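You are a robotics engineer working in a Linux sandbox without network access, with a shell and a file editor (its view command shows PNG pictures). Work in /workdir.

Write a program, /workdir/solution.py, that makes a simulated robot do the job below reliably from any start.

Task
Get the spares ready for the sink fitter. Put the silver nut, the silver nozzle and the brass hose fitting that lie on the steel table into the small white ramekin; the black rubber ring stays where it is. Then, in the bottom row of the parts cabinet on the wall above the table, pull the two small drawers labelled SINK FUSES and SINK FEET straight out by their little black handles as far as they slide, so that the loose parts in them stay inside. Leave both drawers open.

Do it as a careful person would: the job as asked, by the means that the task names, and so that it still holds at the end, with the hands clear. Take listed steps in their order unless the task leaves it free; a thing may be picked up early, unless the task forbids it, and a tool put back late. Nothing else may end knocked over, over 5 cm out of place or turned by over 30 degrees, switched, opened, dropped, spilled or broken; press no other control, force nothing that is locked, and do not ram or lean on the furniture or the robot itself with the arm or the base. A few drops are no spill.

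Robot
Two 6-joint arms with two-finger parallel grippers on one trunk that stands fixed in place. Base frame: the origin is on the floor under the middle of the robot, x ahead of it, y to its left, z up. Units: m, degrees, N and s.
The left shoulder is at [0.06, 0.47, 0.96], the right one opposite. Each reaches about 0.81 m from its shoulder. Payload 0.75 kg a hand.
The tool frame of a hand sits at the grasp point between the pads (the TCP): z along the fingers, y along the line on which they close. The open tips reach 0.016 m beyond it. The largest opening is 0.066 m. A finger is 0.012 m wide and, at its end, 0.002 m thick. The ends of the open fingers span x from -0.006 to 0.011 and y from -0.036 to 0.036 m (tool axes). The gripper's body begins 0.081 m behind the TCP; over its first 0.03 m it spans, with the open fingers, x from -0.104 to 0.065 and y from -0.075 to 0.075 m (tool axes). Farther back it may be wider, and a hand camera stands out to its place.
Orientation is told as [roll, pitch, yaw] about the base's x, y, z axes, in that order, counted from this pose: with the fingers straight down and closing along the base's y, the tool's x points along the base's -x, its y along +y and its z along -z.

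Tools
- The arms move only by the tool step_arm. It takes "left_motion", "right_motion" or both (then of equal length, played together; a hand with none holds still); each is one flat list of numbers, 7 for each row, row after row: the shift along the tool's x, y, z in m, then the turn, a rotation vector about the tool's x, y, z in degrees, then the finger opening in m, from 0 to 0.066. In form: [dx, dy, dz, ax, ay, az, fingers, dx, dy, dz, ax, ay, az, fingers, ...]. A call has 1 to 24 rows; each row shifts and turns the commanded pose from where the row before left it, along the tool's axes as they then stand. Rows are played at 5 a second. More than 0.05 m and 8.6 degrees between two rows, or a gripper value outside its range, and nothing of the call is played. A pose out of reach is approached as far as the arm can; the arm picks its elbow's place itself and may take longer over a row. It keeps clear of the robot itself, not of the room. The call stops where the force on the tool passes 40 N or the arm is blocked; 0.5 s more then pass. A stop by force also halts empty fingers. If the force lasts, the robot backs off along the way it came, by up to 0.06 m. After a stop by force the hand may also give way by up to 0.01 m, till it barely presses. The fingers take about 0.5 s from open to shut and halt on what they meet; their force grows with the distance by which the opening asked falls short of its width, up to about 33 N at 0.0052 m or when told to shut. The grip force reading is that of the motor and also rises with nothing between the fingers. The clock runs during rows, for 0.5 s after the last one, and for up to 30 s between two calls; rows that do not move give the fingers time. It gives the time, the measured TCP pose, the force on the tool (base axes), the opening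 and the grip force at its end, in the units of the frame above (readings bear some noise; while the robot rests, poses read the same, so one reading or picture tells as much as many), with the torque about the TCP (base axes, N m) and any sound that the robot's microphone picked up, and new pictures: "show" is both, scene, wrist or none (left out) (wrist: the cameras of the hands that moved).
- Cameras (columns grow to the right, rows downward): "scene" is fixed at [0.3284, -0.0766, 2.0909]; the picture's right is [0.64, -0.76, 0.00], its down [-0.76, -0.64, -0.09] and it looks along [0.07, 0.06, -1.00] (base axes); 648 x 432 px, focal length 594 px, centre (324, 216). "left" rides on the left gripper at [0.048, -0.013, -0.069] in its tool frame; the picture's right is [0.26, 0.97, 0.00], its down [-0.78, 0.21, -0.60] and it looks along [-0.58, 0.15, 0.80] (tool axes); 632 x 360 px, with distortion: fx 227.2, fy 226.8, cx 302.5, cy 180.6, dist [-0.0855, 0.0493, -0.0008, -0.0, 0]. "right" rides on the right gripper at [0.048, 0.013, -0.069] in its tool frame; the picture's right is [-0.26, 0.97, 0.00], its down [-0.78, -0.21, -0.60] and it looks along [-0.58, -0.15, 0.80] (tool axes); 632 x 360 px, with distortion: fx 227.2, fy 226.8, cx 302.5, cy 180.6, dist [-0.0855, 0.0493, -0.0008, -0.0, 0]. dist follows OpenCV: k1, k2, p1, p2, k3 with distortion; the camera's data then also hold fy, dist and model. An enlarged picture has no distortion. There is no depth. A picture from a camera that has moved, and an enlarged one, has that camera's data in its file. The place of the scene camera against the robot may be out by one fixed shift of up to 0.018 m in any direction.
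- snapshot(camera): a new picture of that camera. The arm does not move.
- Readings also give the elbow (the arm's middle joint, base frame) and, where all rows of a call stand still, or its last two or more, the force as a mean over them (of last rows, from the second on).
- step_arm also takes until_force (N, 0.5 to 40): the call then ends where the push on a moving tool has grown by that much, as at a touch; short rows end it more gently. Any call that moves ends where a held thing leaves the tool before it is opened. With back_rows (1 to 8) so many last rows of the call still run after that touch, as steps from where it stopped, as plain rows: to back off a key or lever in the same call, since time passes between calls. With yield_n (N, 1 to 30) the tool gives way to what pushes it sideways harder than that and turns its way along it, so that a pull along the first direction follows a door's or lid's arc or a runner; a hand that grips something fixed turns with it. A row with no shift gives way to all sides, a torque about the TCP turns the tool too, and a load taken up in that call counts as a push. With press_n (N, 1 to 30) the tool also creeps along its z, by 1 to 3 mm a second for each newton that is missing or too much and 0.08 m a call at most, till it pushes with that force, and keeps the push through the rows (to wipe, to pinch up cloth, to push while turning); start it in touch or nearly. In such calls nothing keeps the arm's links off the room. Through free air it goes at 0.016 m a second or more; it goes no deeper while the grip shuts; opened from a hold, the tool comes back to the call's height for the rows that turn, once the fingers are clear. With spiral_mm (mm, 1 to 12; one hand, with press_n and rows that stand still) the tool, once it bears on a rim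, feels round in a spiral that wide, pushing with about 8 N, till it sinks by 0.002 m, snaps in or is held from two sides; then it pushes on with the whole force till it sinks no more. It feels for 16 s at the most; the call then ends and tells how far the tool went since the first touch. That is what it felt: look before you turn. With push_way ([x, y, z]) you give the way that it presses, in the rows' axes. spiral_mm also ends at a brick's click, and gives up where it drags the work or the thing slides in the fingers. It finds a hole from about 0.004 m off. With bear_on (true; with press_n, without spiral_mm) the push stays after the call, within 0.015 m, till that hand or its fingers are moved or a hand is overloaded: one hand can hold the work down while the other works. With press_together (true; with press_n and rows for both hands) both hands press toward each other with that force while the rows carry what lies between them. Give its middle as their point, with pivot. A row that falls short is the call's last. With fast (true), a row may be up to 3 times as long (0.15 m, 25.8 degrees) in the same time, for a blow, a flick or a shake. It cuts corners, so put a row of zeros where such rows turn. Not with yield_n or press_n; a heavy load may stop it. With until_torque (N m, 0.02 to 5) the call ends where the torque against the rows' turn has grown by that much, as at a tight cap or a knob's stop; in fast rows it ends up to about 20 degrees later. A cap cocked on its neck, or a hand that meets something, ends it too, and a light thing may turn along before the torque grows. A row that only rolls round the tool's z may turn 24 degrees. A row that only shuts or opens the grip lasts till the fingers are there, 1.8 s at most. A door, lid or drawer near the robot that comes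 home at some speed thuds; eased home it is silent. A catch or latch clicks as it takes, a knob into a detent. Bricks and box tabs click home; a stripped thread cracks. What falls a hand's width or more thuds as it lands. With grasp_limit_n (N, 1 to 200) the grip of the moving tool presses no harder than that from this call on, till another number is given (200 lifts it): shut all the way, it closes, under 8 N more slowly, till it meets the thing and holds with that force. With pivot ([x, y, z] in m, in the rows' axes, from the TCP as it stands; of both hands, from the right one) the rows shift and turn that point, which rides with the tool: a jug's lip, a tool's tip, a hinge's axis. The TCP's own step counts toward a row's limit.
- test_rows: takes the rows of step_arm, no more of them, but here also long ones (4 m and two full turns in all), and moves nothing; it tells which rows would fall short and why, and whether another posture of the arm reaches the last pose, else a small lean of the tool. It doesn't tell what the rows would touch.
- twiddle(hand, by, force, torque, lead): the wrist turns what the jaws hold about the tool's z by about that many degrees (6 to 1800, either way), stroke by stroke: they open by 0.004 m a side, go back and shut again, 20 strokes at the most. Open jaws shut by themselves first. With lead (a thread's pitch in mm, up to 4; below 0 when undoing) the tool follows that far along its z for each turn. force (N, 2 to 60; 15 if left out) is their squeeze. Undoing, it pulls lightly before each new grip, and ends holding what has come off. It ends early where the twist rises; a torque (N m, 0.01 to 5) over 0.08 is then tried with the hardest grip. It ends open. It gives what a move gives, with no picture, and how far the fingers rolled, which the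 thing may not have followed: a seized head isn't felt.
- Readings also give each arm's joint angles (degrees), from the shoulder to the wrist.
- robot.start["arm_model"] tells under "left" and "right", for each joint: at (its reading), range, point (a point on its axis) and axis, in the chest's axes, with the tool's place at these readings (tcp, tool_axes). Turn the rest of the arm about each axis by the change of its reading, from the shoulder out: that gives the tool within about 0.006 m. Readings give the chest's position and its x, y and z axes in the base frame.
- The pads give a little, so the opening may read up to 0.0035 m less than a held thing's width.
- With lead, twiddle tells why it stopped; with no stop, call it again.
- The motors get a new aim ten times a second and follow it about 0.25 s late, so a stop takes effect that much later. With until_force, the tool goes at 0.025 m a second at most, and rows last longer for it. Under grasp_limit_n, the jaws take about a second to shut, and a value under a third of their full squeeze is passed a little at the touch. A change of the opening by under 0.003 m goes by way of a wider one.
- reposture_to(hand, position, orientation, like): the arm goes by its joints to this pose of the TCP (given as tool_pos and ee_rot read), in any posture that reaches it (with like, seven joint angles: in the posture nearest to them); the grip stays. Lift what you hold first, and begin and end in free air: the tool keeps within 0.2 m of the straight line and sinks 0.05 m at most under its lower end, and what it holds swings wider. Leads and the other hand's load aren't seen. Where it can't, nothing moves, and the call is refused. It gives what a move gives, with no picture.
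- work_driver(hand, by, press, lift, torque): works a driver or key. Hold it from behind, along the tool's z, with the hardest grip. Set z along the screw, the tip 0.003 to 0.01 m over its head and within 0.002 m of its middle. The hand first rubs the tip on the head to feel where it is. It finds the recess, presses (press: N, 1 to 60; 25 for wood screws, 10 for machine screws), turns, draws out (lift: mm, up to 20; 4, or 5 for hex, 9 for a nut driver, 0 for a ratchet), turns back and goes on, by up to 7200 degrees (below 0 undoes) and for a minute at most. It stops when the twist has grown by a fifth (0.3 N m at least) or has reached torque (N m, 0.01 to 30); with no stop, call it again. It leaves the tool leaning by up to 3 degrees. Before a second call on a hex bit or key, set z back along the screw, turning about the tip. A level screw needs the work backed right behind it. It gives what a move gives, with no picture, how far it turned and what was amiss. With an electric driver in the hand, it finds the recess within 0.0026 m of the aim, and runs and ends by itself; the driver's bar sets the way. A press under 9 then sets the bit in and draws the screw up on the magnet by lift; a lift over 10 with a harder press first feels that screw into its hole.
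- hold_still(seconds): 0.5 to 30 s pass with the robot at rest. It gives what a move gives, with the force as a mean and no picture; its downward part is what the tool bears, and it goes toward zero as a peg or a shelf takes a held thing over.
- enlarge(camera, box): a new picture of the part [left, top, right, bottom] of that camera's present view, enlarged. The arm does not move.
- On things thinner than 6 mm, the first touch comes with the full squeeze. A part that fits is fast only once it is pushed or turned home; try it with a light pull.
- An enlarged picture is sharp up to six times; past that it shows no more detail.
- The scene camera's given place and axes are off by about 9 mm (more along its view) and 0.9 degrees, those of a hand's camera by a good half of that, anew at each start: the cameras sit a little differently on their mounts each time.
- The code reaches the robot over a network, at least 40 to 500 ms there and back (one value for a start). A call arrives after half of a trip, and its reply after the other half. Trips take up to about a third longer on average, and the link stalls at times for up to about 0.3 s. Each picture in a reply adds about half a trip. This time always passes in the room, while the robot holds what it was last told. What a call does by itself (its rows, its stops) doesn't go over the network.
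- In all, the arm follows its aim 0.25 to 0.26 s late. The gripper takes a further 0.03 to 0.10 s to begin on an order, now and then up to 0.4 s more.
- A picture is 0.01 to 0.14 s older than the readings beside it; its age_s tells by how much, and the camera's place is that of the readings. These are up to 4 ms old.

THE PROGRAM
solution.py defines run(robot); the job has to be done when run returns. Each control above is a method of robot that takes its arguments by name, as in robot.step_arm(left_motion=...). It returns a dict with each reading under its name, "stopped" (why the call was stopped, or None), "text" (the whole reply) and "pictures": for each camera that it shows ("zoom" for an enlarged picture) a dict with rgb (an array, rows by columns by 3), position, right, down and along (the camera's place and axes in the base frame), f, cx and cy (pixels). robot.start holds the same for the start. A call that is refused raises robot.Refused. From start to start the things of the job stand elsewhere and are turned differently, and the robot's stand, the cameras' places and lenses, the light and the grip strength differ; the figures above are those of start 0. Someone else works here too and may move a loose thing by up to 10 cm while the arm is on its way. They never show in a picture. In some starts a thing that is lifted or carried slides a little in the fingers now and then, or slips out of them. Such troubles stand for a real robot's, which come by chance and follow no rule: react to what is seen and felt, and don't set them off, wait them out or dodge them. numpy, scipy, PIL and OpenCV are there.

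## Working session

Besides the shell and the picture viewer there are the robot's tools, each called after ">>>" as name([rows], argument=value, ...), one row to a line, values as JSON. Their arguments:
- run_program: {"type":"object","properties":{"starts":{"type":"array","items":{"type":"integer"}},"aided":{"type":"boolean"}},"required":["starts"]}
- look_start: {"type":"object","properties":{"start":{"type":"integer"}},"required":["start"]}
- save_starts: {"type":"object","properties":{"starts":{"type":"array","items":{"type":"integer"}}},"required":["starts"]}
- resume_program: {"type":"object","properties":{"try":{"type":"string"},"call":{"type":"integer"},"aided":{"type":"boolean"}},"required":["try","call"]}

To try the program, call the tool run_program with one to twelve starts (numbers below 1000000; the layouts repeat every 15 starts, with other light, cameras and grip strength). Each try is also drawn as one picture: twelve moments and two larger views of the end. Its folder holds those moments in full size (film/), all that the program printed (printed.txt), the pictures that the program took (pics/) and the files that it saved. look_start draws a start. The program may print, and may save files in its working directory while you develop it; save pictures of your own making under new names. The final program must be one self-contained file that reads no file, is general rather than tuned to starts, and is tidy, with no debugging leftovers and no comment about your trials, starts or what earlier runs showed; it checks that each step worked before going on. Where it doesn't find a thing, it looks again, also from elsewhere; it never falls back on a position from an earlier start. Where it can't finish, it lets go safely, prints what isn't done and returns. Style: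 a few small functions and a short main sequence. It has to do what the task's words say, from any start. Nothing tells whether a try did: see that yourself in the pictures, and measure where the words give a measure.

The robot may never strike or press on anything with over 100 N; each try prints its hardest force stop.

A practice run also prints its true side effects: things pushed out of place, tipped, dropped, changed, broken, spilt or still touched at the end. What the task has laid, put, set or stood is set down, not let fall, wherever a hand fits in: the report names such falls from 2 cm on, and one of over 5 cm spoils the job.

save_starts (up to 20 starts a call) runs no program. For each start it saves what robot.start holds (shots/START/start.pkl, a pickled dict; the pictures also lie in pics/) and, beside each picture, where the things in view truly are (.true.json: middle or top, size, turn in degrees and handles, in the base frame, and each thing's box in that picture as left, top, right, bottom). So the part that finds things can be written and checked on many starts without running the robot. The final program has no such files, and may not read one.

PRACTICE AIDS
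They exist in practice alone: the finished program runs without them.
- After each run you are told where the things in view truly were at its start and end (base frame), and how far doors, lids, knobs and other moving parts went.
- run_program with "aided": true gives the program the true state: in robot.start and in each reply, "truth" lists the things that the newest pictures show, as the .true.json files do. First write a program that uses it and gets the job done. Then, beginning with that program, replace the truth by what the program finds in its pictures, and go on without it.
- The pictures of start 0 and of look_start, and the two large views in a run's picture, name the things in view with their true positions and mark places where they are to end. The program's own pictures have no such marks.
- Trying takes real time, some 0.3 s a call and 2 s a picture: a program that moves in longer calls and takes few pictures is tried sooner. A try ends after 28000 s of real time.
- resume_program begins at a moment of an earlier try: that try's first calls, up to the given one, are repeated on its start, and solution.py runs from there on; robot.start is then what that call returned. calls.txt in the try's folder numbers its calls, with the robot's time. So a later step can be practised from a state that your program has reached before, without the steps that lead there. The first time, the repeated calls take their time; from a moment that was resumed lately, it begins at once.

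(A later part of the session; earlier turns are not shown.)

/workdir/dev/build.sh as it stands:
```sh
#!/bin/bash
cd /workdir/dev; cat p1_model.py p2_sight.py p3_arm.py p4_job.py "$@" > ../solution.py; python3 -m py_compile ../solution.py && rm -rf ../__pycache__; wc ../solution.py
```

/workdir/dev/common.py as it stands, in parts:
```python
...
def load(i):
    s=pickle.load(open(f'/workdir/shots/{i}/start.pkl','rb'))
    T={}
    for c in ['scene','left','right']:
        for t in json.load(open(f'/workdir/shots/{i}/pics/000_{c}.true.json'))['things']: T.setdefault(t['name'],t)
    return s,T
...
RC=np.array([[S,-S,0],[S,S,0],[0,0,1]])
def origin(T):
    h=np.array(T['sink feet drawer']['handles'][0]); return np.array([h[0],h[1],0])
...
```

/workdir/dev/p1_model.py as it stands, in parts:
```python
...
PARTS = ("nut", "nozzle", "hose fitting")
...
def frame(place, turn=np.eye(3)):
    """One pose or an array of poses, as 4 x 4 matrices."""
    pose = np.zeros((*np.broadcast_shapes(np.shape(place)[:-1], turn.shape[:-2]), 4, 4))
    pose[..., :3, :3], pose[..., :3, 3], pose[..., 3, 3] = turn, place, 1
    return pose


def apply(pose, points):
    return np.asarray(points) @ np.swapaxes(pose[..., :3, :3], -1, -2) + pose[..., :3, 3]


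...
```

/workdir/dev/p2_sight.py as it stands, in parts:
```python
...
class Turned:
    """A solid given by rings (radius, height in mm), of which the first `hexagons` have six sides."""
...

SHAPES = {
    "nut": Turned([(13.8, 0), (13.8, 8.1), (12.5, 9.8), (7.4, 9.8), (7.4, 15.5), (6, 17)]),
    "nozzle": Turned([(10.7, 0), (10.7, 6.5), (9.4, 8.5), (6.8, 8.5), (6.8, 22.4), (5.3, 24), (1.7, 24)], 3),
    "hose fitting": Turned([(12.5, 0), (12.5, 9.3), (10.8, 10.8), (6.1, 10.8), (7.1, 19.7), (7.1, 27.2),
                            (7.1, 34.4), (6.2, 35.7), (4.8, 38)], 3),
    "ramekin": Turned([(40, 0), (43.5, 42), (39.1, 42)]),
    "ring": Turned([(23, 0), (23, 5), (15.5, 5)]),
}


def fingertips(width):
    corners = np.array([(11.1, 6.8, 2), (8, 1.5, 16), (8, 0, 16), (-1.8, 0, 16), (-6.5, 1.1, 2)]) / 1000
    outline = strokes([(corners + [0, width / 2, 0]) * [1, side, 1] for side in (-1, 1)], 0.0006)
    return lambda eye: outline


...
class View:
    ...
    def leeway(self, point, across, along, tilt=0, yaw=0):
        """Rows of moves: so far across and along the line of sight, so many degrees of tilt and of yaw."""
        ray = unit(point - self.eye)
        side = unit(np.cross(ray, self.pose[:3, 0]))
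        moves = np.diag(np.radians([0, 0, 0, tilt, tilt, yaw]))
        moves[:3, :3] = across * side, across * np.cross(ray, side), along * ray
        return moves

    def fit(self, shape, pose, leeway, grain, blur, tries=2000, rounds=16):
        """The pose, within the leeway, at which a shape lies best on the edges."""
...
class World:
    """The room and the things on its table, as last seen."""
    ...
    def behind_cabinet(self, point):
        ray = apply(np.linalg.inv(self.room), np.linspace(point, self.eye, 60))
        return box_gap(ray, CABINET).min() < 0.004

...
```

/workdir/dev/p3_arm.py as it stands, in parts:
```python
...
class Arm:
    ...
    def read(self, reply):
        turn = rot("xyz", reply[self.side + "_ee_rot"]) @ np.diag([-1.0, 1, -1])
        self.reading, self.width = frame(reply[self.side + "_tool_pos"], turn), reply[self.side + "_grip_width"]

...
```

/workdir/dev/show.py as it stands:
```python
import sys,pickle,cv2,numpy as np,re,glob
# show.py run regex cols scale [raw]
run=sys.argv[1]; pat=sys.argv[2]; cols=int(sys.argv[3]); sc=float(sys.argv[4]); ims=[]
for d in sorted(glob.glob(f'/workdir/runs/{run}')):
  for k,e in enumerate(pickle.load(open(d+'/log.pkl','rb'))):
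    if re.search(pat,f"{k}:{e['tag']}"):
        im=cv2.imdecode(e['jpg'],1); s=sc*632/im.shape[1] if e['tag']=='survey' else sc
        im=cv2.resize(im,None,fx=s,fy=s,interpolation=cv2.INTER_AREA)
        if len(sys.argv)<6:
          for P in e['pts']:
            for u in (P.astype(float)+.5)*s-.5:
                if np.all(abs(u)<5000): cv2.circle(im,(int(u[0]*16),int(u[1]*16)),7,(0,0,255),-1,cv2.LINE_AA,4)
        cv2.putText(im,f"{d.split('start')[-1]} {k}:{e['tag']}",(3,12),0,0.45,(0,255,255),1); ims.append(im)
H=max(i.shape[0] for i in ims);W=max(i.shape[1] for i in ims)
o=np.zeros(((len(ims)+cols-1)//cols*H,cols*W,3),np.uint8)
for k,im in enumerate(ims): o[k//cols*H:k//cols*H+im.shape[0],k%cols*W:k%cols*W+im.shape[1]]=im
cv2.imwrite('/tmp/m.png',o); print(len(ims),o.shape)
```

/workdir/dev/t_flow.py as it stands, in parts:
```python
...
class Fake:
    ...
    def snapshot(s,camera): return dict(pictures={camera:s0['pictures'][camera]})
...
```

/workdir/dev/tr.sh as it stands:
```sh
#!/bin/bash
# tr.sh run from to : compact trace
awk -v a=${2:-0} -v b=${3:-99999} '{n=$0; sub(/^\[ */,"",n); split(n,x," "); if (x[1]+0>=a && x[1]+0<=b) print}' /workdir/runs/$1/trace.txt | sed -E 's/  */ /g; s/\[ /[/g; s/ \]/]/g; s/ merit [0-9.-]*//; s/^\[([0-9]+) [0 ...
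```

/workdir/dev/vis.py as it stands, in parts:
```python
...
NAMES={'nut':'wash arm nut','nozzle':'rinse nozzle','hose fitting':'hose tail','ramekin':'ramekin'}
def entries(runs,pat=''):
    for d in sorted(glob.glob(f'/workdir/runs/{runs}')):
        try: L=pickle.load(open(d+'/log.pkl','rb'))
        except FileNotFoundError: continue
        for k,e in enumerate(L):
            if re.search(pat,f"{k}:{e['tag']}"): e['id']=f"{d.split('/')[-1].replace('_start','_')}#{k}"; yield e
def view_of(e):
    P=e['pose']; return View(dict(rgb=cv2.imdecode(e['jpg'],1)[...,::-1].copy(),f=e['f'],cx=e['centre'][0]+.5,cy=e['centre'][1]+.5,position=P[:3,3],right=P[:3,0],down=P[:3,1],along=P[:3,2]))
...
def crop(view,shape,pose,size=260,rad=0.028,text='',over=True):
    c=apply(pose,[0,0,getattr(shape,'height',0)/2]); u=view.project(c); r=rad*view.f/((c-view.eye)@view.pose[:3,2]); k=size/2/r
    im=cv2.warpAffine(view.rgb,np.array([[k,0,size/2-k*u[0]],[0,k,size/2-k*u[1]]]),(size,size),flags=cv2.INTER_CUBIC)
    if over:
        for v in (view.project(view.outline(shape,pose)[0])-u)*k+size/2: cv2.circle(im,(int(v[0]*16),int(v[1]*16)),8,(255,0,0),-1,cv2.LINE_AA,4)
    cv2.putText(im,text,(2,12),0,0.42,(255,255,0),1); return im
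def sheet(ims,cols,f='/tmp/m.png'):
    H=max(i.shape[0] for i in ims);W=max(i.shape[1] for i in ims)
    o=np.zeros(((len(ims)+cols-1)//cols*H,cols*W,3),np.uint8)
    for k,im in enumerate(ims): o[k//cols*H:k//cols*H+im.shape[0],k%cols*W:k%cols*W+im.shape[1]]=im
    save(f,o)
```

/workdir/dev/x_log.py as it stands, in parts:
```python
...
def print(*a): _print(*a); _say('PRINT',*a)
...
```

View /tmp/m.png

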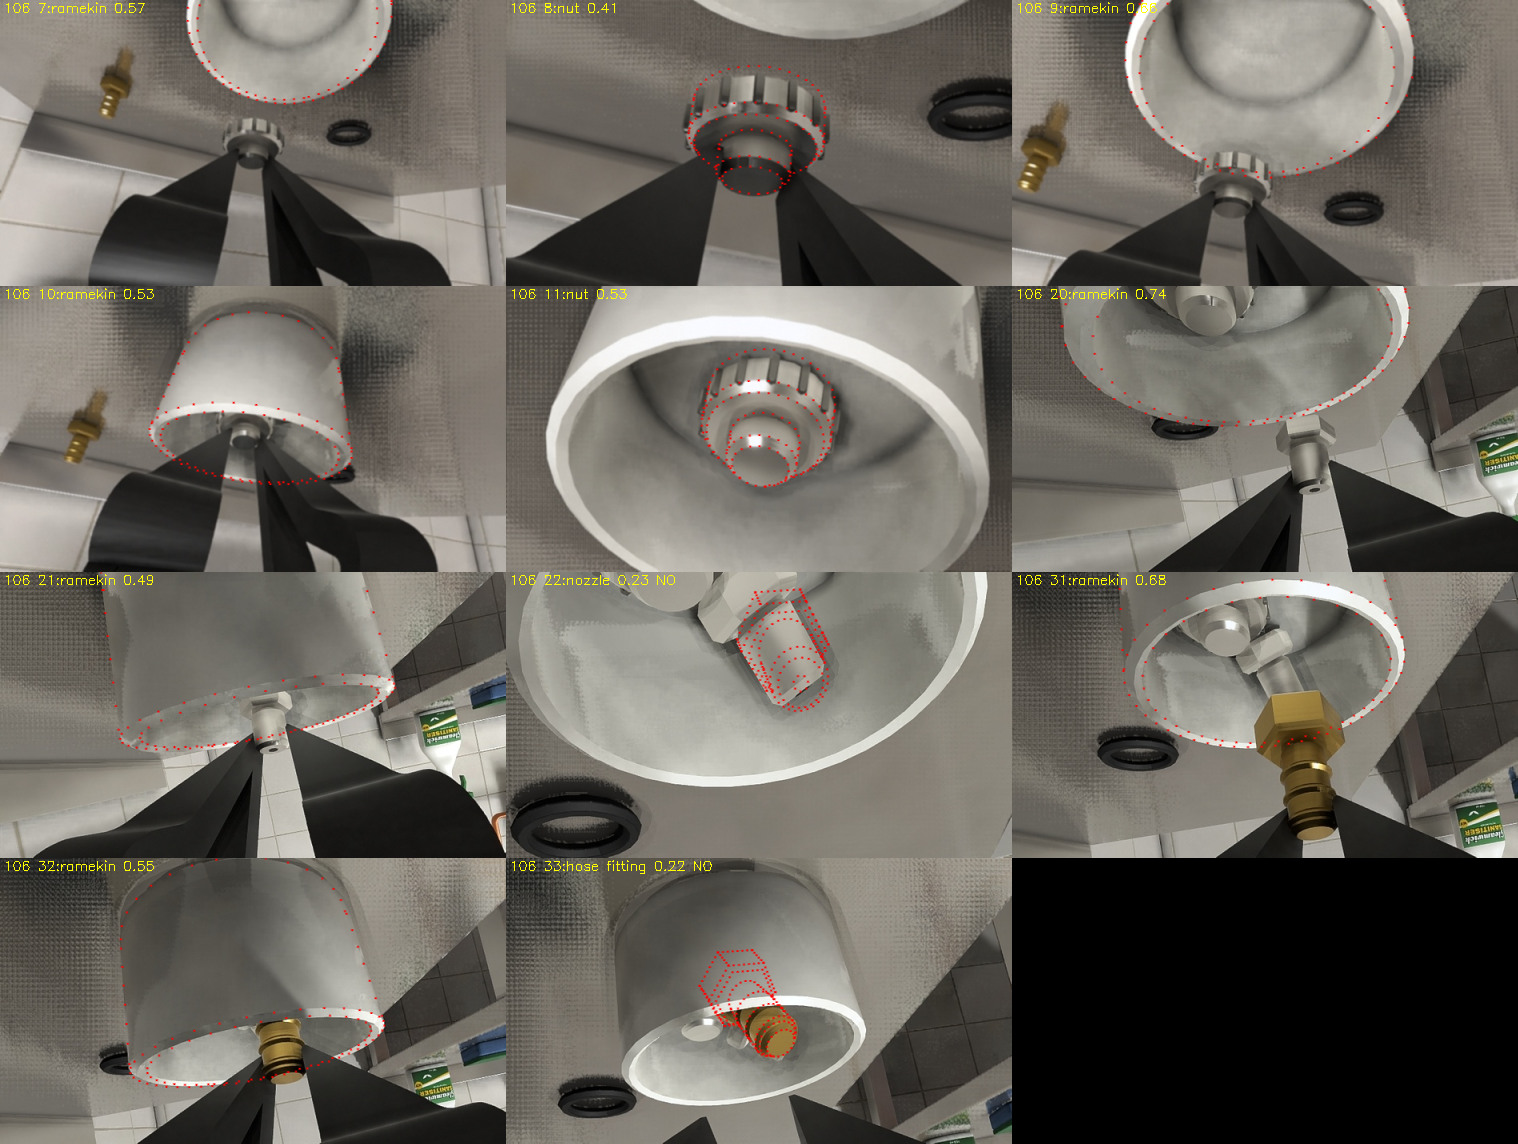

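```bash
cd /workdir; cat > solution.py <<'EOF'
def run(robot):
    s=robot.start
    print({k:v for k,v in s.items() if k.startswith('left') or k=='time'})
    for c in ('scene','left'):
        r=robot.snapshot(camera=c)
        print([(t['name'],t['centre'],t.get('turn')) for t in r['truth'] if t['name'] in('ramekin','wash arm nut')])
    r=robot.hold_still(seconds=10); r=robot.snapshot(camera='scene')
    print([(t['name'],t['centre']) for t in r['truth'] if t['name'] in('ramekin','wash arm nut')])
EOF
```

```text
(no output)
```

>>> resume_program(try="010_start106", call=33, aided=true)

```text
start 106: the program ran to its end; ended at 68 s after 4 calls; force stops 0; side effects: nut is still touched; picture: runs/012_start106/film.png
truly, at the start (base frame, m): wash arm nut middle [0.386, -0.024, 0.888], turned 113.0 degrees; ramekin middle [0.524, 0.064, 0.901], turned 97.0 degrees; rinse nozzle middle [0.46, -0.185, 0.892], turned -100.0 degrees; hose tail middle [0.544, -0.122, 0.899], turned 106.0 degrees; sink fuses drawer middle [0.618, -0.148, 1.223], slid to -0.0 (shut 0.0, open 0.13); sink feet drawer middle [0.544, -0.222, 1.223], slid to -0.0 (shut 0.0, open 0.13); measuring jug middle [0.408, 0.691, 0.945], turned 45.0 degrees; sponge middle [0.53, 0.629, 0.896]
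truly, at the end (base frame, m): wash arm nut middle [0.549, 0.048, 0.902], turned 125.0 degrees; ramekin middle [0.539, 0.057, 0.901], turned 97.0 degrees; rinse nozzle middle [0.46, -0.185, 0.892], turned -100.0 degrees; hose tail middle [0.544, -0.122, 0.899], turned 106.0 degrees; sink fuses drawer middle [0.618, -0.148, 1.223], slid to -0.0 (shut 0.0, open 0.13); sink feet drawer middle [0.544, -0.222, 1.223], slid to -0.0 (shut 0.0, open 0.13); drain seal middle [0.699, 0.078, 0.883], turned 45.0 degrees; sink tails drawer middle [0.692, -0.074, 1.223], slid to 0.0 (shut 0.0, open 0.13); sink seals drawer middle [0.767, 0.001, 1.223], slid to 0.0 (shut 0.0, open 0.13); sink nuts drawer middle [0.841, 0.075, 1.223], slid to -0.0 (shut 0.0, open 0.13); glass tails drawer middle [0.692, -0.074, 1.308], slid to 0.0 (shut 0.0, open 0.13); glass fuses drawer middle [0.618, -0.148, 1.308], slid to -0.0 (shut 0.0, open 0.13); glass seals drawer middle [0.767, 0.001, 1.308], slid to 0.0 (shut 0.0, open 0.13)
truly, parts that move: sink fuses drawer slides from 0 (shut) to 130 (open) mm: -0 at the start, -0 to -0 on the way, -0 at the end; sink feet drawer slides from 0 (shut) to 130 (open) mm: -0 at the start, -0 to -0 on the way, -0 at the end; sink tails drawer slides from 0 (shut) to 130 (open) mm: 0 at the start, 0 to 0 on the way, 0 at the end; glass feet drawer slides from 0 (shut) to 130 (open) mm: 0 at the start, 0 to 0 on the way, 0 at the end; glass fuses drawer slides from 0 (shut) to 130 (open) mm: -0 at the start, -0 to -0 on the way, -0 at the end; glass tails drawer slides from 0 (shut) to 130 (open) mm: 0 at the start, 0 to 0 on the way, 0 at the end; sink seals drawer slides from 0 (shut) to 130 (open) mm: 0 at the start, 0 to 0 on the way, 0 at the end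; sink nuts drawer slides from 0 (shut) to 130 (open) mm: -0 at the start, -0 to -0 on the way, -0 at the end
{'time': 56.9, 'left_tool_pos': [0.5455, 0.0515, 0.9235], 'left_ee_rot': [1.5, -34.1, -41.9], 'left_force': [4.7, -4.3, 5.6], 'left_torque': [0.25, 0.25, -0.03], 'left_grip_width': 0.0144, 'left_finger_force': 32.6, 'left_joint angles': [41.1, 39.4, 0.0, 63.2, -1.5, 43.4, 0.4], 'left_elbow': [0.2368, 0.3154, 1.1526], "left joints allow a turn about the tool's z of": [170.0, -170.0]}
[('wash arm nut', [0.55, 0.048, 0.906], None), ('ramekin', [0.539, 0.057, 0.901], None)]
[('wash arm nut', [0.55, 0.048, 0.906], None), ('ramekin', [0.539, 0.057, 0.901], None)]
[('wash arm nut', [0.549, 0.048, 0.902]), ('ramekin', [0.539, 0.057, 0.901])]
```

```bash
cd /workdir/dev; cat > /tmp/a.py <<'EOF'
import sys; sys.path.insert(0,'/workdir/dev')
from vis import *
L=list(entries('010_start106'))
for k in (7,8,9,10,11):
    e=L[k]; T=e['truth']; print(k,e['n'],e['tag'],'ram',T['ramekin']['centre'],'nut',T['wash arm nut']['centre'],'fit',np.round(apply(e['fit'],SHAPES[e['name']].middle)*1000,1),'hand',np.round(e['hand'][:3,3]*1000,1),'eye',np.round(e['pose'][:3,3]*1000,1))
print(L[9]['truth']['ramekin'],L[9]['truth']['wash arm nut'])
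EOF
python3 /tmp/a.py
```

```text
7 29 ramekin 0.57 ram [0.524, 0.064, 0.901] nut [0.54, 0.049, 0.964] fit [526.8  70.9 893.5] hand [533.4  62.1 979.3] eye [451.  108.9 999.3]
8 30 nut 0.41 ram [0.524, 0.064, 0.901] nut [0.54, 0.049, 0.964] fit [556.   32.3 967.6] hand [554.1  35.3 987. ] eye [ 471.7   82.2 1006.7]
9 32 ramekin 0.66 ram [0.524, 0.064, 0.901] nut [0.545, 0.048, 0.94] fit [547.6  43.9 899.3] hand [561.9  32.7 961.4] eye [481.8  78.2 991.2]
10 37 ramekin 0.53 ram [0.539, 0.057, 0.901] nut [0.548, 0.049, 0.903] fit [563.5  35.4 902. ] hand [563.1  34.5 925.3] eye [482.9  79.4 955.6]
11 48 nut 0.53 ram [0.551, 0.054, 0.901] nut [0.56, 0.046, 0.894] fit [557.2  38.6 901.2] hand [540.7  58.5 978. ] eye [ 460.6  103.4 1008.4]
{'name': 'ramekin', 'centre': [0.524, 0.064, 0.901], 'size': [0.087, 0.087, 0.042], 'yaw': 97.0, 'tilt': 0, 'foot_top_z': [0.88, 0.922]} {'name': 'wash arm nut', 'centre': [0.545, 0.048, 0.94], 'size': [0.03, 0.03, 0.017], 'yaw': 126.0, 'tilt': 6, 'foot_top_z': [0.93, 0.95]}
```

```bash
cd /workdir; python3 dev/show.py '010_start113' 'cab|out' 4 0.62; dev/tr.sh 010_start113 | awk '/read_labels/{p=1} p' | cut -c1-170
```

```text
19 (1105, 1568, 3)
254 == read_labels right []
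255 travel right at [183 -93.8 1173.9] pitch 32 q [70 -10 102 -0 30 0] miss [0.6 0.1 1.1] lead [3.6 2.8 6.9] F [-5.4, -8.6, -5.5] w 0.0454 bend 102
257 travel right at [371.4 -111.8 1205.9] pitch -20 q [67 27 84 64 -83 12] miss [-2.3 1.5 -8.8] lead [2.1 -3.5 8.6] F [-6.0, -14.2, -0.8] w 0.0454 bend 85
258 cabinet#83 col 0 score 0.73 moved(room) [26.6 -0.4 2.1] deg 4.0
258 label SINK FUSES 0.55
258 label SINK FEET 0.26
259 travel right at [445 -36.9 1205.9] pitch -20 q [64 41 60 68 -77 2] miss [1.8 0.4 -0.6] lead [2.7 -1.9 9.3] F [-10.2, -17.7, -3.6] w 0.0454 bend 60
260 cabinet#84 col 1 score 0.71 moved(room) [-3.6 0.9 -0.9] deg 0.3
260 label SINK FUSES 0.24
260 label SINK FEET 0.60
260 == pull_drawer right [1]
261 fingers 0.0320 moved [3.1 1.3 0.4] lead [1.1 -3 9] F [-4.4, -7.3, 1.1] w 0.0316 bend 59
262 travel right at [445 -36.9 1205.9] pitch -20 q [64 41 59 68 -77 1] miss [-0.7 -1 0.5] lead [-1.5 -1 9.9] F [-5.2, -14.2, -0.5] w 0.0316 bend 59
263 cabinet#85 col 1 score 0.67 moved(room) [-1.6 0.9 -0.5] deg 0.3
264 settle True calls 1 miss [2.8 1.8 -2.1] deg 0.4 lead [0.1 -2.8 11.4] F [-12.5, -16.2, -4.1] w 0.0316 bend 57
265 cabinet#86 col 1 score 0.53 moved(room) [-0.4 0.6 -1.3] deg 0.3
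266 settle True calls 1 miss [1.1 0.3 1.5] deg 0.5 lead [0.4 -3 9.4] F [-14.5, -16.8, -5.1] w 0.0316 bend 52
267 cabinet#87 col 1 score 0.52 moved(room) [-0.8 0.2 -1] deg 0.3
267 settle True calls 0 miss [0.5 -0.2 0.5] deg 0.4 lead [2 -2.4 10.3] F [-14.5, -16.8, -5.1] w 0.0316 bend 53
268 fingers 0.0000 moved [2.7 0.9 0.5] lead [-0.7 -3.2 9.8] F [-16.6, -19.6, -0.3] w 0.0076 bend 51
274 STOP stopped in row 1 (right hand): the force on the tool passed its limit at 40 N (the readings are from after the stop); the commanded pose is now the measured one 
275 fingers 0.0320 moved [-0.1 0 -0.3] lead [0 -0.1 0.3] F [5.0, 10.7, 4.2] w 0.0326 bend 34
277 cabinet#88 col 1 score 0.47 moved(room) [-5.3 0.8 -0.5] deg 0.8
277 drawer#89 col 1 felt 0.1310523643980147 seen 0.1300 score 0.51 [0.1 0.1 0.1 0.17 0.24 0.28 0.27 0.36 0.51 0.5]
277 == pull_drawer right [0]
278 fingers 0.0320 moved [1.3 0.3 1.2] lead [-3.9 -5.9 12.2] F [10.1, 22.6, 2.0] w 0.0326 bend 43
279 travel right at [371.4 -111.8 1205.9] pitch -20 q [69 23 88 68 -84 9] miss [-2.3 -2.4 1.6] lead [0.5 -5.3 7.6] F [6.5, 15.7, 0.8] w 0.0326 bend 89
280 cabinet#90 col 0 score 0.73 moved(room) [-0.6 -0 -0.5] deg 1.3
282 settle True calls 2 miss [0.2 -1.4 3] deg 1.8 lead [-3.6 -2.2 4.5] F [9.7, 13.4, -0.6] w 0.0326 bend 88
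283 cabinet#91 col 0 score 0.66 moved(room) [0.5 0 -1.3] deg 0.5
284 settle True calls 1 miss [0.8 1.6 0.9] deg 1.4 lead [4.3 4 -5.7] F [-9.8, -11.8, -3.3] w 0.0326 bend 84
285 cabinet#92 col 0 score 0.61 moved(room) [-0.5 0.9 -1.2] deg 0.1
285 settle True calls 0 miss [-0.2 1.9 -0.3] deg 1.4 lead [5.6 4.1 -4.9] F [-9.8, -11.8, -3.3] w 0.0326 bend 85
286 fingers 0.0000 moved [2 0.4 0.2] lead [3.6 3.8 -5.1] F [-9.2, -9.3, -0.9] w 0.0074 bend 84
293 fingers 0.0320 moved [0.5 -0 -0.3] lead [-7.4 7.2 -6] F [0.9, 1.8, 0.8] w 0.0325 bend 71
295 cabinet#93 col 0 score 0.24 moved(room) [-1.7 0.8 -0.9] deg 0.1
295 PRINT the drawer fronts were not made out
295 == pull_drawer right [0]
296 fingers 0.0320 moved [1.6 0.4 0.9] lead [-1 -3.3 4.5] F [5.0, 14.8, 0.4] w 0.0325 bend 77
297 travel right at [278.1 -20 1205.9] pitch -20 q [84 35 69 73 -97 -2] miss [-1.2 -0.7 -0.4] lead [1.1 5.4 -6.2] F [0.0, -17.3, -1.4] w 0.0325 bend 69
298 cabinet#94 col 0 score 0.32 moved(room) [-16.5 -10.1 -35.7] deg 3.1
299 settle True calls 1 miss [1.8 1.1 3] deg 0.5 lead [2.3 -4.2 8.9] F [0.4, 7.7, -3.3] w 0.0325 bend 62
300 cabinet#95 col 0 score 0.37 moved(room) [3.5 20.5 17.9] deg 5.7
301 settle True calls 1 miss [0.9 -0 -0.8] deg 0.4 lead [2.5 -4 6.2] F [3.1, 17.6, 0.9] w 0.0323 bend 72
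302 cabinet#96 col 0 score 0.24 moved(room) [-1.4 0.4 -0.8] deg 0.1
302 PRINT the drawer fronts were not made out
302 == pull_drawer right [0]
303 fingers 0.0320 moved [1.4 0.6 0.8] lead [2.4 -3.9 6.2] F [2.5, 17.7, 0.6] w 0.0323 bend 72
304 travel right at [278.1 -20 1205.9] pitch -20 q [82 35 69 65 -96 -1] miss [-1 2.1 -0.5] lead [3.1 2.4 -6.1] F [-1.9, -16.8, -1.0] w 0.0324 bend 69
305 cabinet#97 col 0 score 0.64 moved(room) [6.3 2.4 -63.4] deg 6.3
307 settle True calls 2 miss [0.5 -1.2 2.1] deg 0.2 lead [1.3 6.6 -6.7] F [-2.5, -18.0, -5.6] w 0.0324 bend 64
308 cabinet#98 col 0 score 0.67 moved(room) [1.9 -9.2 -2.7] deg 1.0
309 settle True calls 1 miss [1.7 1.3 0.4] deg 0.9 lead [4.5 5.1 -6.3] F [-7.9, -16.2, -6.7] w 0.0324 bend 61
310 cabinet#99 col 0 score 0.65 moved(room) [-1.2 0 -1.9] deg 0.0
310 settle True calls 0 miss [0.9 0.5 -1.5] deg 0.9 lead [6 5.5 -5.3] F [-7.9, -16.2, -6.7] w 0.0324 bend 61
311 fingers 0.0000 moved [2.1 0.6 0.7] lead [3.7 4.8 -6.1] F [-5.1, -12.7, -5.7] w 0.0 bend 60
312 fingers 0.0320 moved [0 0 0.1] lead [3.7 4.8 -6.2] F [-0.6, -1.8, -0.9] w 0.0318 bend 60
314 cabinet#100 col 0 score 0.68 moved(room) [1.5 7 2.8] deg 1.6
314 drawer#101 col 0 felt 0.13087887790867678 seen 0.0042 score 0.66 [0.66 0.66 0.36 0.48 0.15 0.14 0.11 0.09 0.13 0.16]
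315 travel right at [246.9 -114.9 1295.7] pitch -29 q [70 -10 102 -0 -30 0] miss [-1.6 -1.9 5.3] lead [3.8 -2.6 -1.4] F [2.8, 12.0, 4.3] w 0.0318 bend 101
317 travel right at [188 -276.7 1091.6] pitch 74 q [70 -16 107 0 74 -0] miss [2.4 1.2 -3.8] lead [-1.2 -2 5.5] F [4.3, 11.4, 3.8] w 0.0318 bend 107
317 PRINT Not done: the hose fitting is not in the ramekin; SINK FEET is not fully open
317 cpu 202
```

View /tmp/m.png

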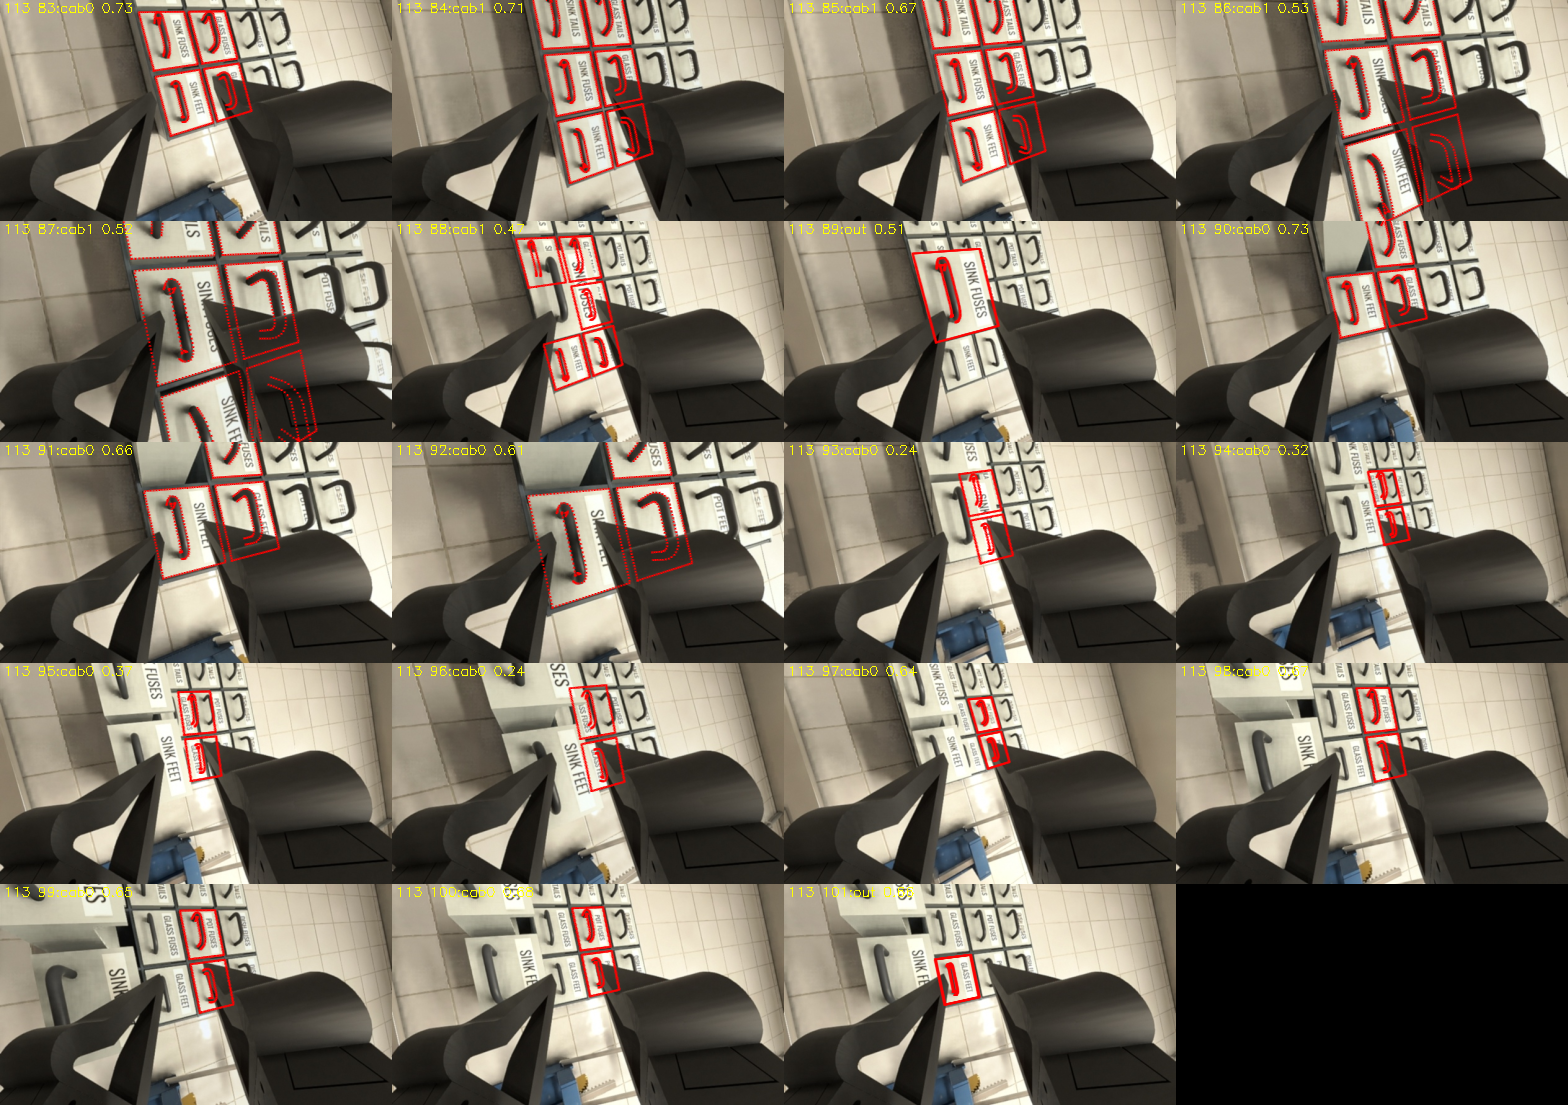

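```bash
cd /workdir/dev; export OMP_NUM_THREADS=1 OPENBLAS_NUM_THREADS=1; cat > /tmp/a.py <<'EOF'
import sys; sys.path.insert(0,'/workdir/dev')
from vis import *
ims=[]
for e in entries('010_*','survey'):
    v=view_of(e); 
    if 'ramekin' in e['things']: ims.append(crop(v,SHAPES['ramekin'],e['things']['ramekin'],260,0.055,e['id'],False))
sheet(ims[:18],6)
for i in range(15):
    s,T=load(i); o=origin(T); eye=s['pictures']['scene']['position']; w=World.__new__(World); w.room=frame(o,RC); w.eye=eye
    print(i,{k:(np.round((np.array(T[n]['centre'])-o)@RC,2)[:2].tolist(),'H' if w.behind_cabinet(np.array(T[n]['centre'])) else 'h' if w.behind_cabinet(np.array(T[n]['centre'])-RC[:,1]*SHAPES[k].radius) else '') for k,n in NAMES.items() if n in T})
EOF
python3 /tmp/a.py
```

```text
0 {'nut': ([-0.02, 0.1], ''), 'nozzle': ([0.27, 0.18], ''), 'hose fitting': ([0.06, -0.0], ''), 'ramekin': ([0.25, 0.07], '')}
1 {'nut': ([0.03, 0.16], ''), 'nozzle': ([-0.03, -0.01], ''), 'hose fitting': ([0.07, -0.02], ''), 'ramekin': ([0.19, 0.12], '')}
2 {'nut': ([-0.03, 0.12], ''), 'nozzle': ([0.07, 0.15], ''), 'hose fitting': ([0.01, -0.02], ''), 'ramekin': ([0.17, -0.1], '')}
3 {'nut': ([0.16, 0.18], ''), 'nozzle': ([0.15, 0.12], ''), 'hose fitting': ([0.04, 0.09], ''), 'ramekin': ([0.29, 0.15], '')}
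4 {'nut': ([0.03, 0.14], ''), 'nozzle': ([0.11, 0.09], ''), 'hose fitting': ([0.2, -0.0], ''), 'ramekin': ([0.21, 0.14], '')}
5 {'nut': ([-0.06, 0.13], ''), 'nozzle': ([0.12, 0.01], ''), 'hose fitting': ([0.03, 0.08], ''), 'ramekin': ([0.24, 0.01], '')}
6 {'nut': ([-0.01, 0.16], ''), 'nozzle': ([0.14, 0.18], ''), 'hose fitting': ([0.09, 0.16], ''), 'ramekin': ([0.23, 0.11], '')}
7 {'nut': ([0.2, 0.12], ''), 'nozzle': ([0.08, 0.1], ''), 'hose fitting': ([0.2, -0.04], ''), 'ramekin': ([0.34, 0.07], '')}
8 {'nut': ([0.05, -0.05], ''), 'nozzle': ([0.15, 0.14], ''), 'hose fitting': ([0.04, 0.09], ''), 'ramekin': ([0.14, 0.0], '')}
9 {'nut': ([0.09, 0.15], ''), 'nozzle': ([0.15, 0.11], ''), 'hose fitting': ([0.14, 0.05], ''), 'ramekin': ([0.28, 0.14], '')}
10 {'nut': ([0.09, 0.15], ''), 'nozzle': ([0.15, 0.06], ''), 'hose fitting': ([0.06, 0.07], ''), 'ramekin': ([0.24, 0.13], '')}
11 {'nut': ([-0.03, 0.07], ''), 'nozzle': ([0.14, 0.1], ''), 'hose fitting': ([0.16, 0.17], ''), 'ramekin': ([0.21, -0.0], '')}
12 {'nut': ([-0.06, -0.03], ''), 'nozzle': ([0.02, 0.06], ''), 'hose fitting': ([0.13, -0.08], ''), 'ramekin': ([0.15, 0.14], '')}
13 {'nut': ([-0.06, 0.13], ''), 'nozzle': ([0.14, 0.13], ''), 'hose fitting': ([0.09, -0.03], ''), 'ramekin': ([0.21, -0.01], '')}
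14 {'nut': ([-0.04, 0.04], ''), 'nozzle': ([0.03, 0.01], ''), 'hose fitting': ([-0.05, 0.13], ''), 'ramekin': ([0.18, 0.06], '')}
```

View /tmp/m.png

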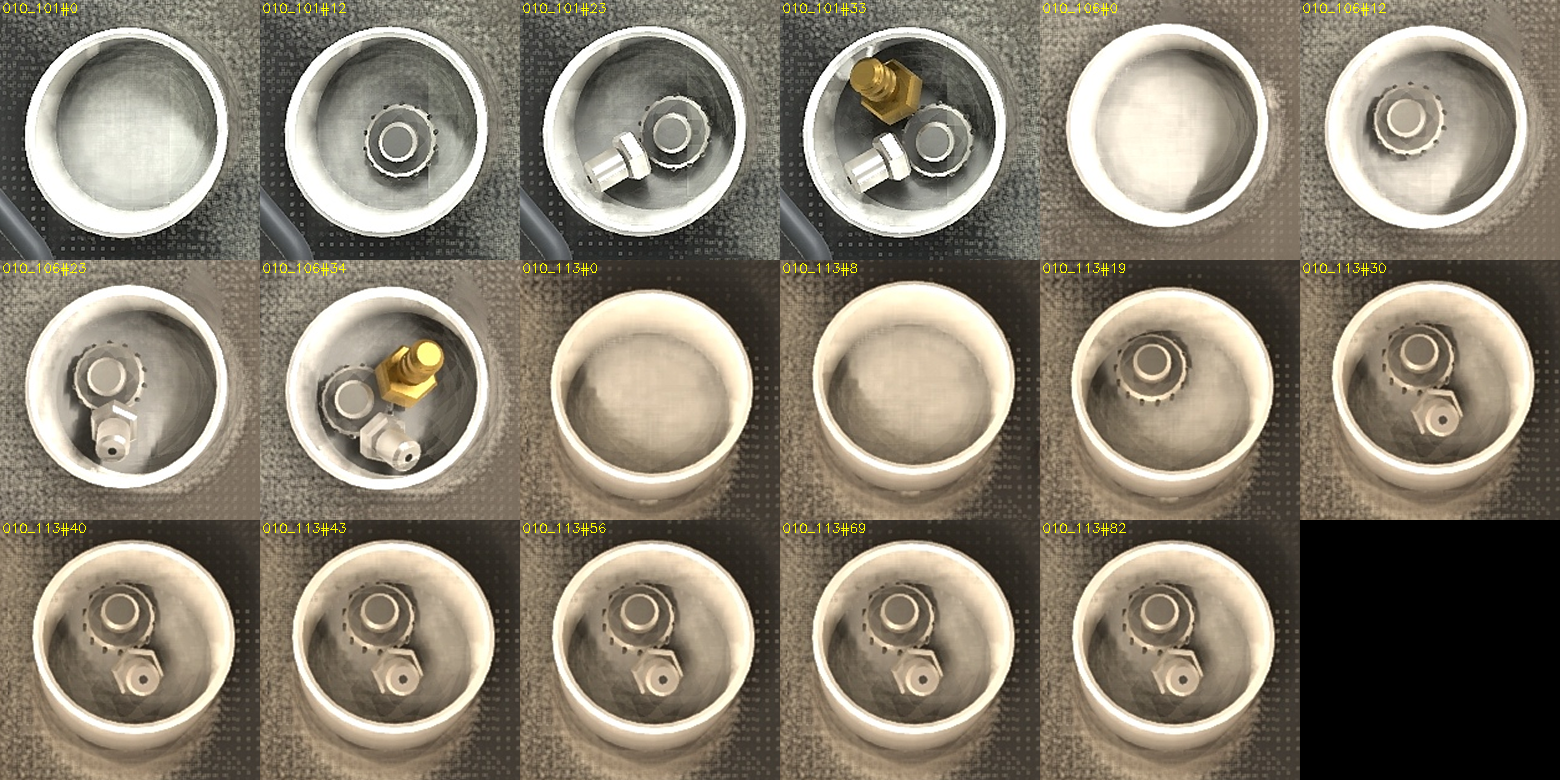

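```bash
cd /workdir/dev; cp -r . /tmp/dev_bak_ctx4 2>/dev/null; mkdir -p old/v10; cp p?_*.py x_log.py old/v10/; python3 - <<'EOF'
import re
s=open('p2_sight.py').read()
a=s.index('SHAPES = {'); b=s.index('def fingertips')
s=s[:a]+'''SHAPES = {
    "nut": Turned([(13.5, 0), (15, 1.5), (15, 7.5), (13.5, 9), (8, 9), (8, 15.5), (6.5, 17)]),
    "nozzle": Turned([(9.5, 0), (11, 1.8), (11, 6.5), (9.7, 8.2), (7, 8.2), (7, 22.5), (5.5, 24), (1.9, 24)], 4),
    "hose fitting": Turned([(11.5, 0), (13, 1.2), (13, 8.4), (11.7, 10.3), (6.5, 10.3), (6.5, 18.7), (7.6, 19.7),
                            (6.5, 26.1), (7.6, 27.1), (6.5, 33), (7.6, 34), (6.5, 36.3), (5, 38)], 4),
    "ramekin": Turned([(39.5, 0), (43.5, 42), (39.3, 42)]),
    "ring": Turned([(23, 0), (23, 5), (15.5, 5)]),
}


'''+s[b:]
open('p2_sight.py','w').write(s)
EOF
cat > /tmp/a.py <<'EOF'
import sys; sys.path.insert(0,'/workdir/dev')
from vis import *
OLD={"nut": Turned([(13.8, 0), (13.8, 8.1), (12.5, 9.8), (7.4, 9.8), (7.4, 15.5), (6, 17)]),
    "nozzle": Turned([(10.7, 0), (10.7, 6.5), (9.4, 8.5), (6.8, 8.5), (6.8, 22.4), (5.3, 24), (1.7, 24)], 3),
    "hose fitting": Turned([(12.5, 0), (12.5, 9.3), (10.8, 10.8), (6.1, 10.8), (7.1, 19.7), (7.1, 27.2),(7.1, 34.4), (6.2, 35.7), (4.8, 38)], 3)}
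ALT={"nut":Turned([(15, 1.2), (15, 7.5), (13.5, 9), (8, 9), (8, 15.5), (6.5, 17)]),
 "nozzle":Turned([(11, 1.5), (11, 6.5), (9.7, 8.2), (7, 8.2), (7, 22.5), (5.5, 24), (1.9, 24)], 3),
 "hose fitting":Turned([(11.5, 0), (13, 1.2), (13, 8.4), (11.7, 10.3), (6.5, 10.3), (6.5, 18.7), (7.6, 19.7),(6.5,20.7),(6.5, 26.1), (7.6, 27.1),(6.5,28.1), (6.5, 33), (7.6, 34), (6.5, 36.3), (5, 38)], 4)}
ims=[]
for name in PARTS:
    R=[]
    for e in entries('010_*',name+r' 0\.[3-9]\d$'):
        if e['reach']>0.055 or e['fit'][2,2]<.9: continue
        v=view_of(e); r=[]
        for S in (OLD,SHAPES,ALT):
            f=v.fit(S[name],e['fit'],v.leeway(e['fit'][:3,3],0.003,0.018,6,10),0.0003,0.0008,4000,20); r.append(f.score)
            if S is SHAPES and len(R)%3==0 and len(R)<18: ims.append(crop(v,S[name],f.pose,260,0.026,f"{e['id']} {f.score:.2f}"))
        R.append(r)
    print(name,len(R),np.mean(R,0).round(3),np.min(R,0).round(3))
sheet(ims,6)
EOF
export OMP_NUM_THREADS=1 OPENBLAS_NUM_THREADS=1; time python3 /tmp/a.py
```

```text
nut 26 [0.511 0.535 0.543] [0.369 0.389 0.395]
nozzle 15 [0.454 0.537 0.53 ] [0.354 0.451 0.439]
hose fitting 18 [0.442 0.472 0.471] [0.391 0.394 0.375]
real	0m5.386s
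user	0m5.694s
sys	0m0.474s
```

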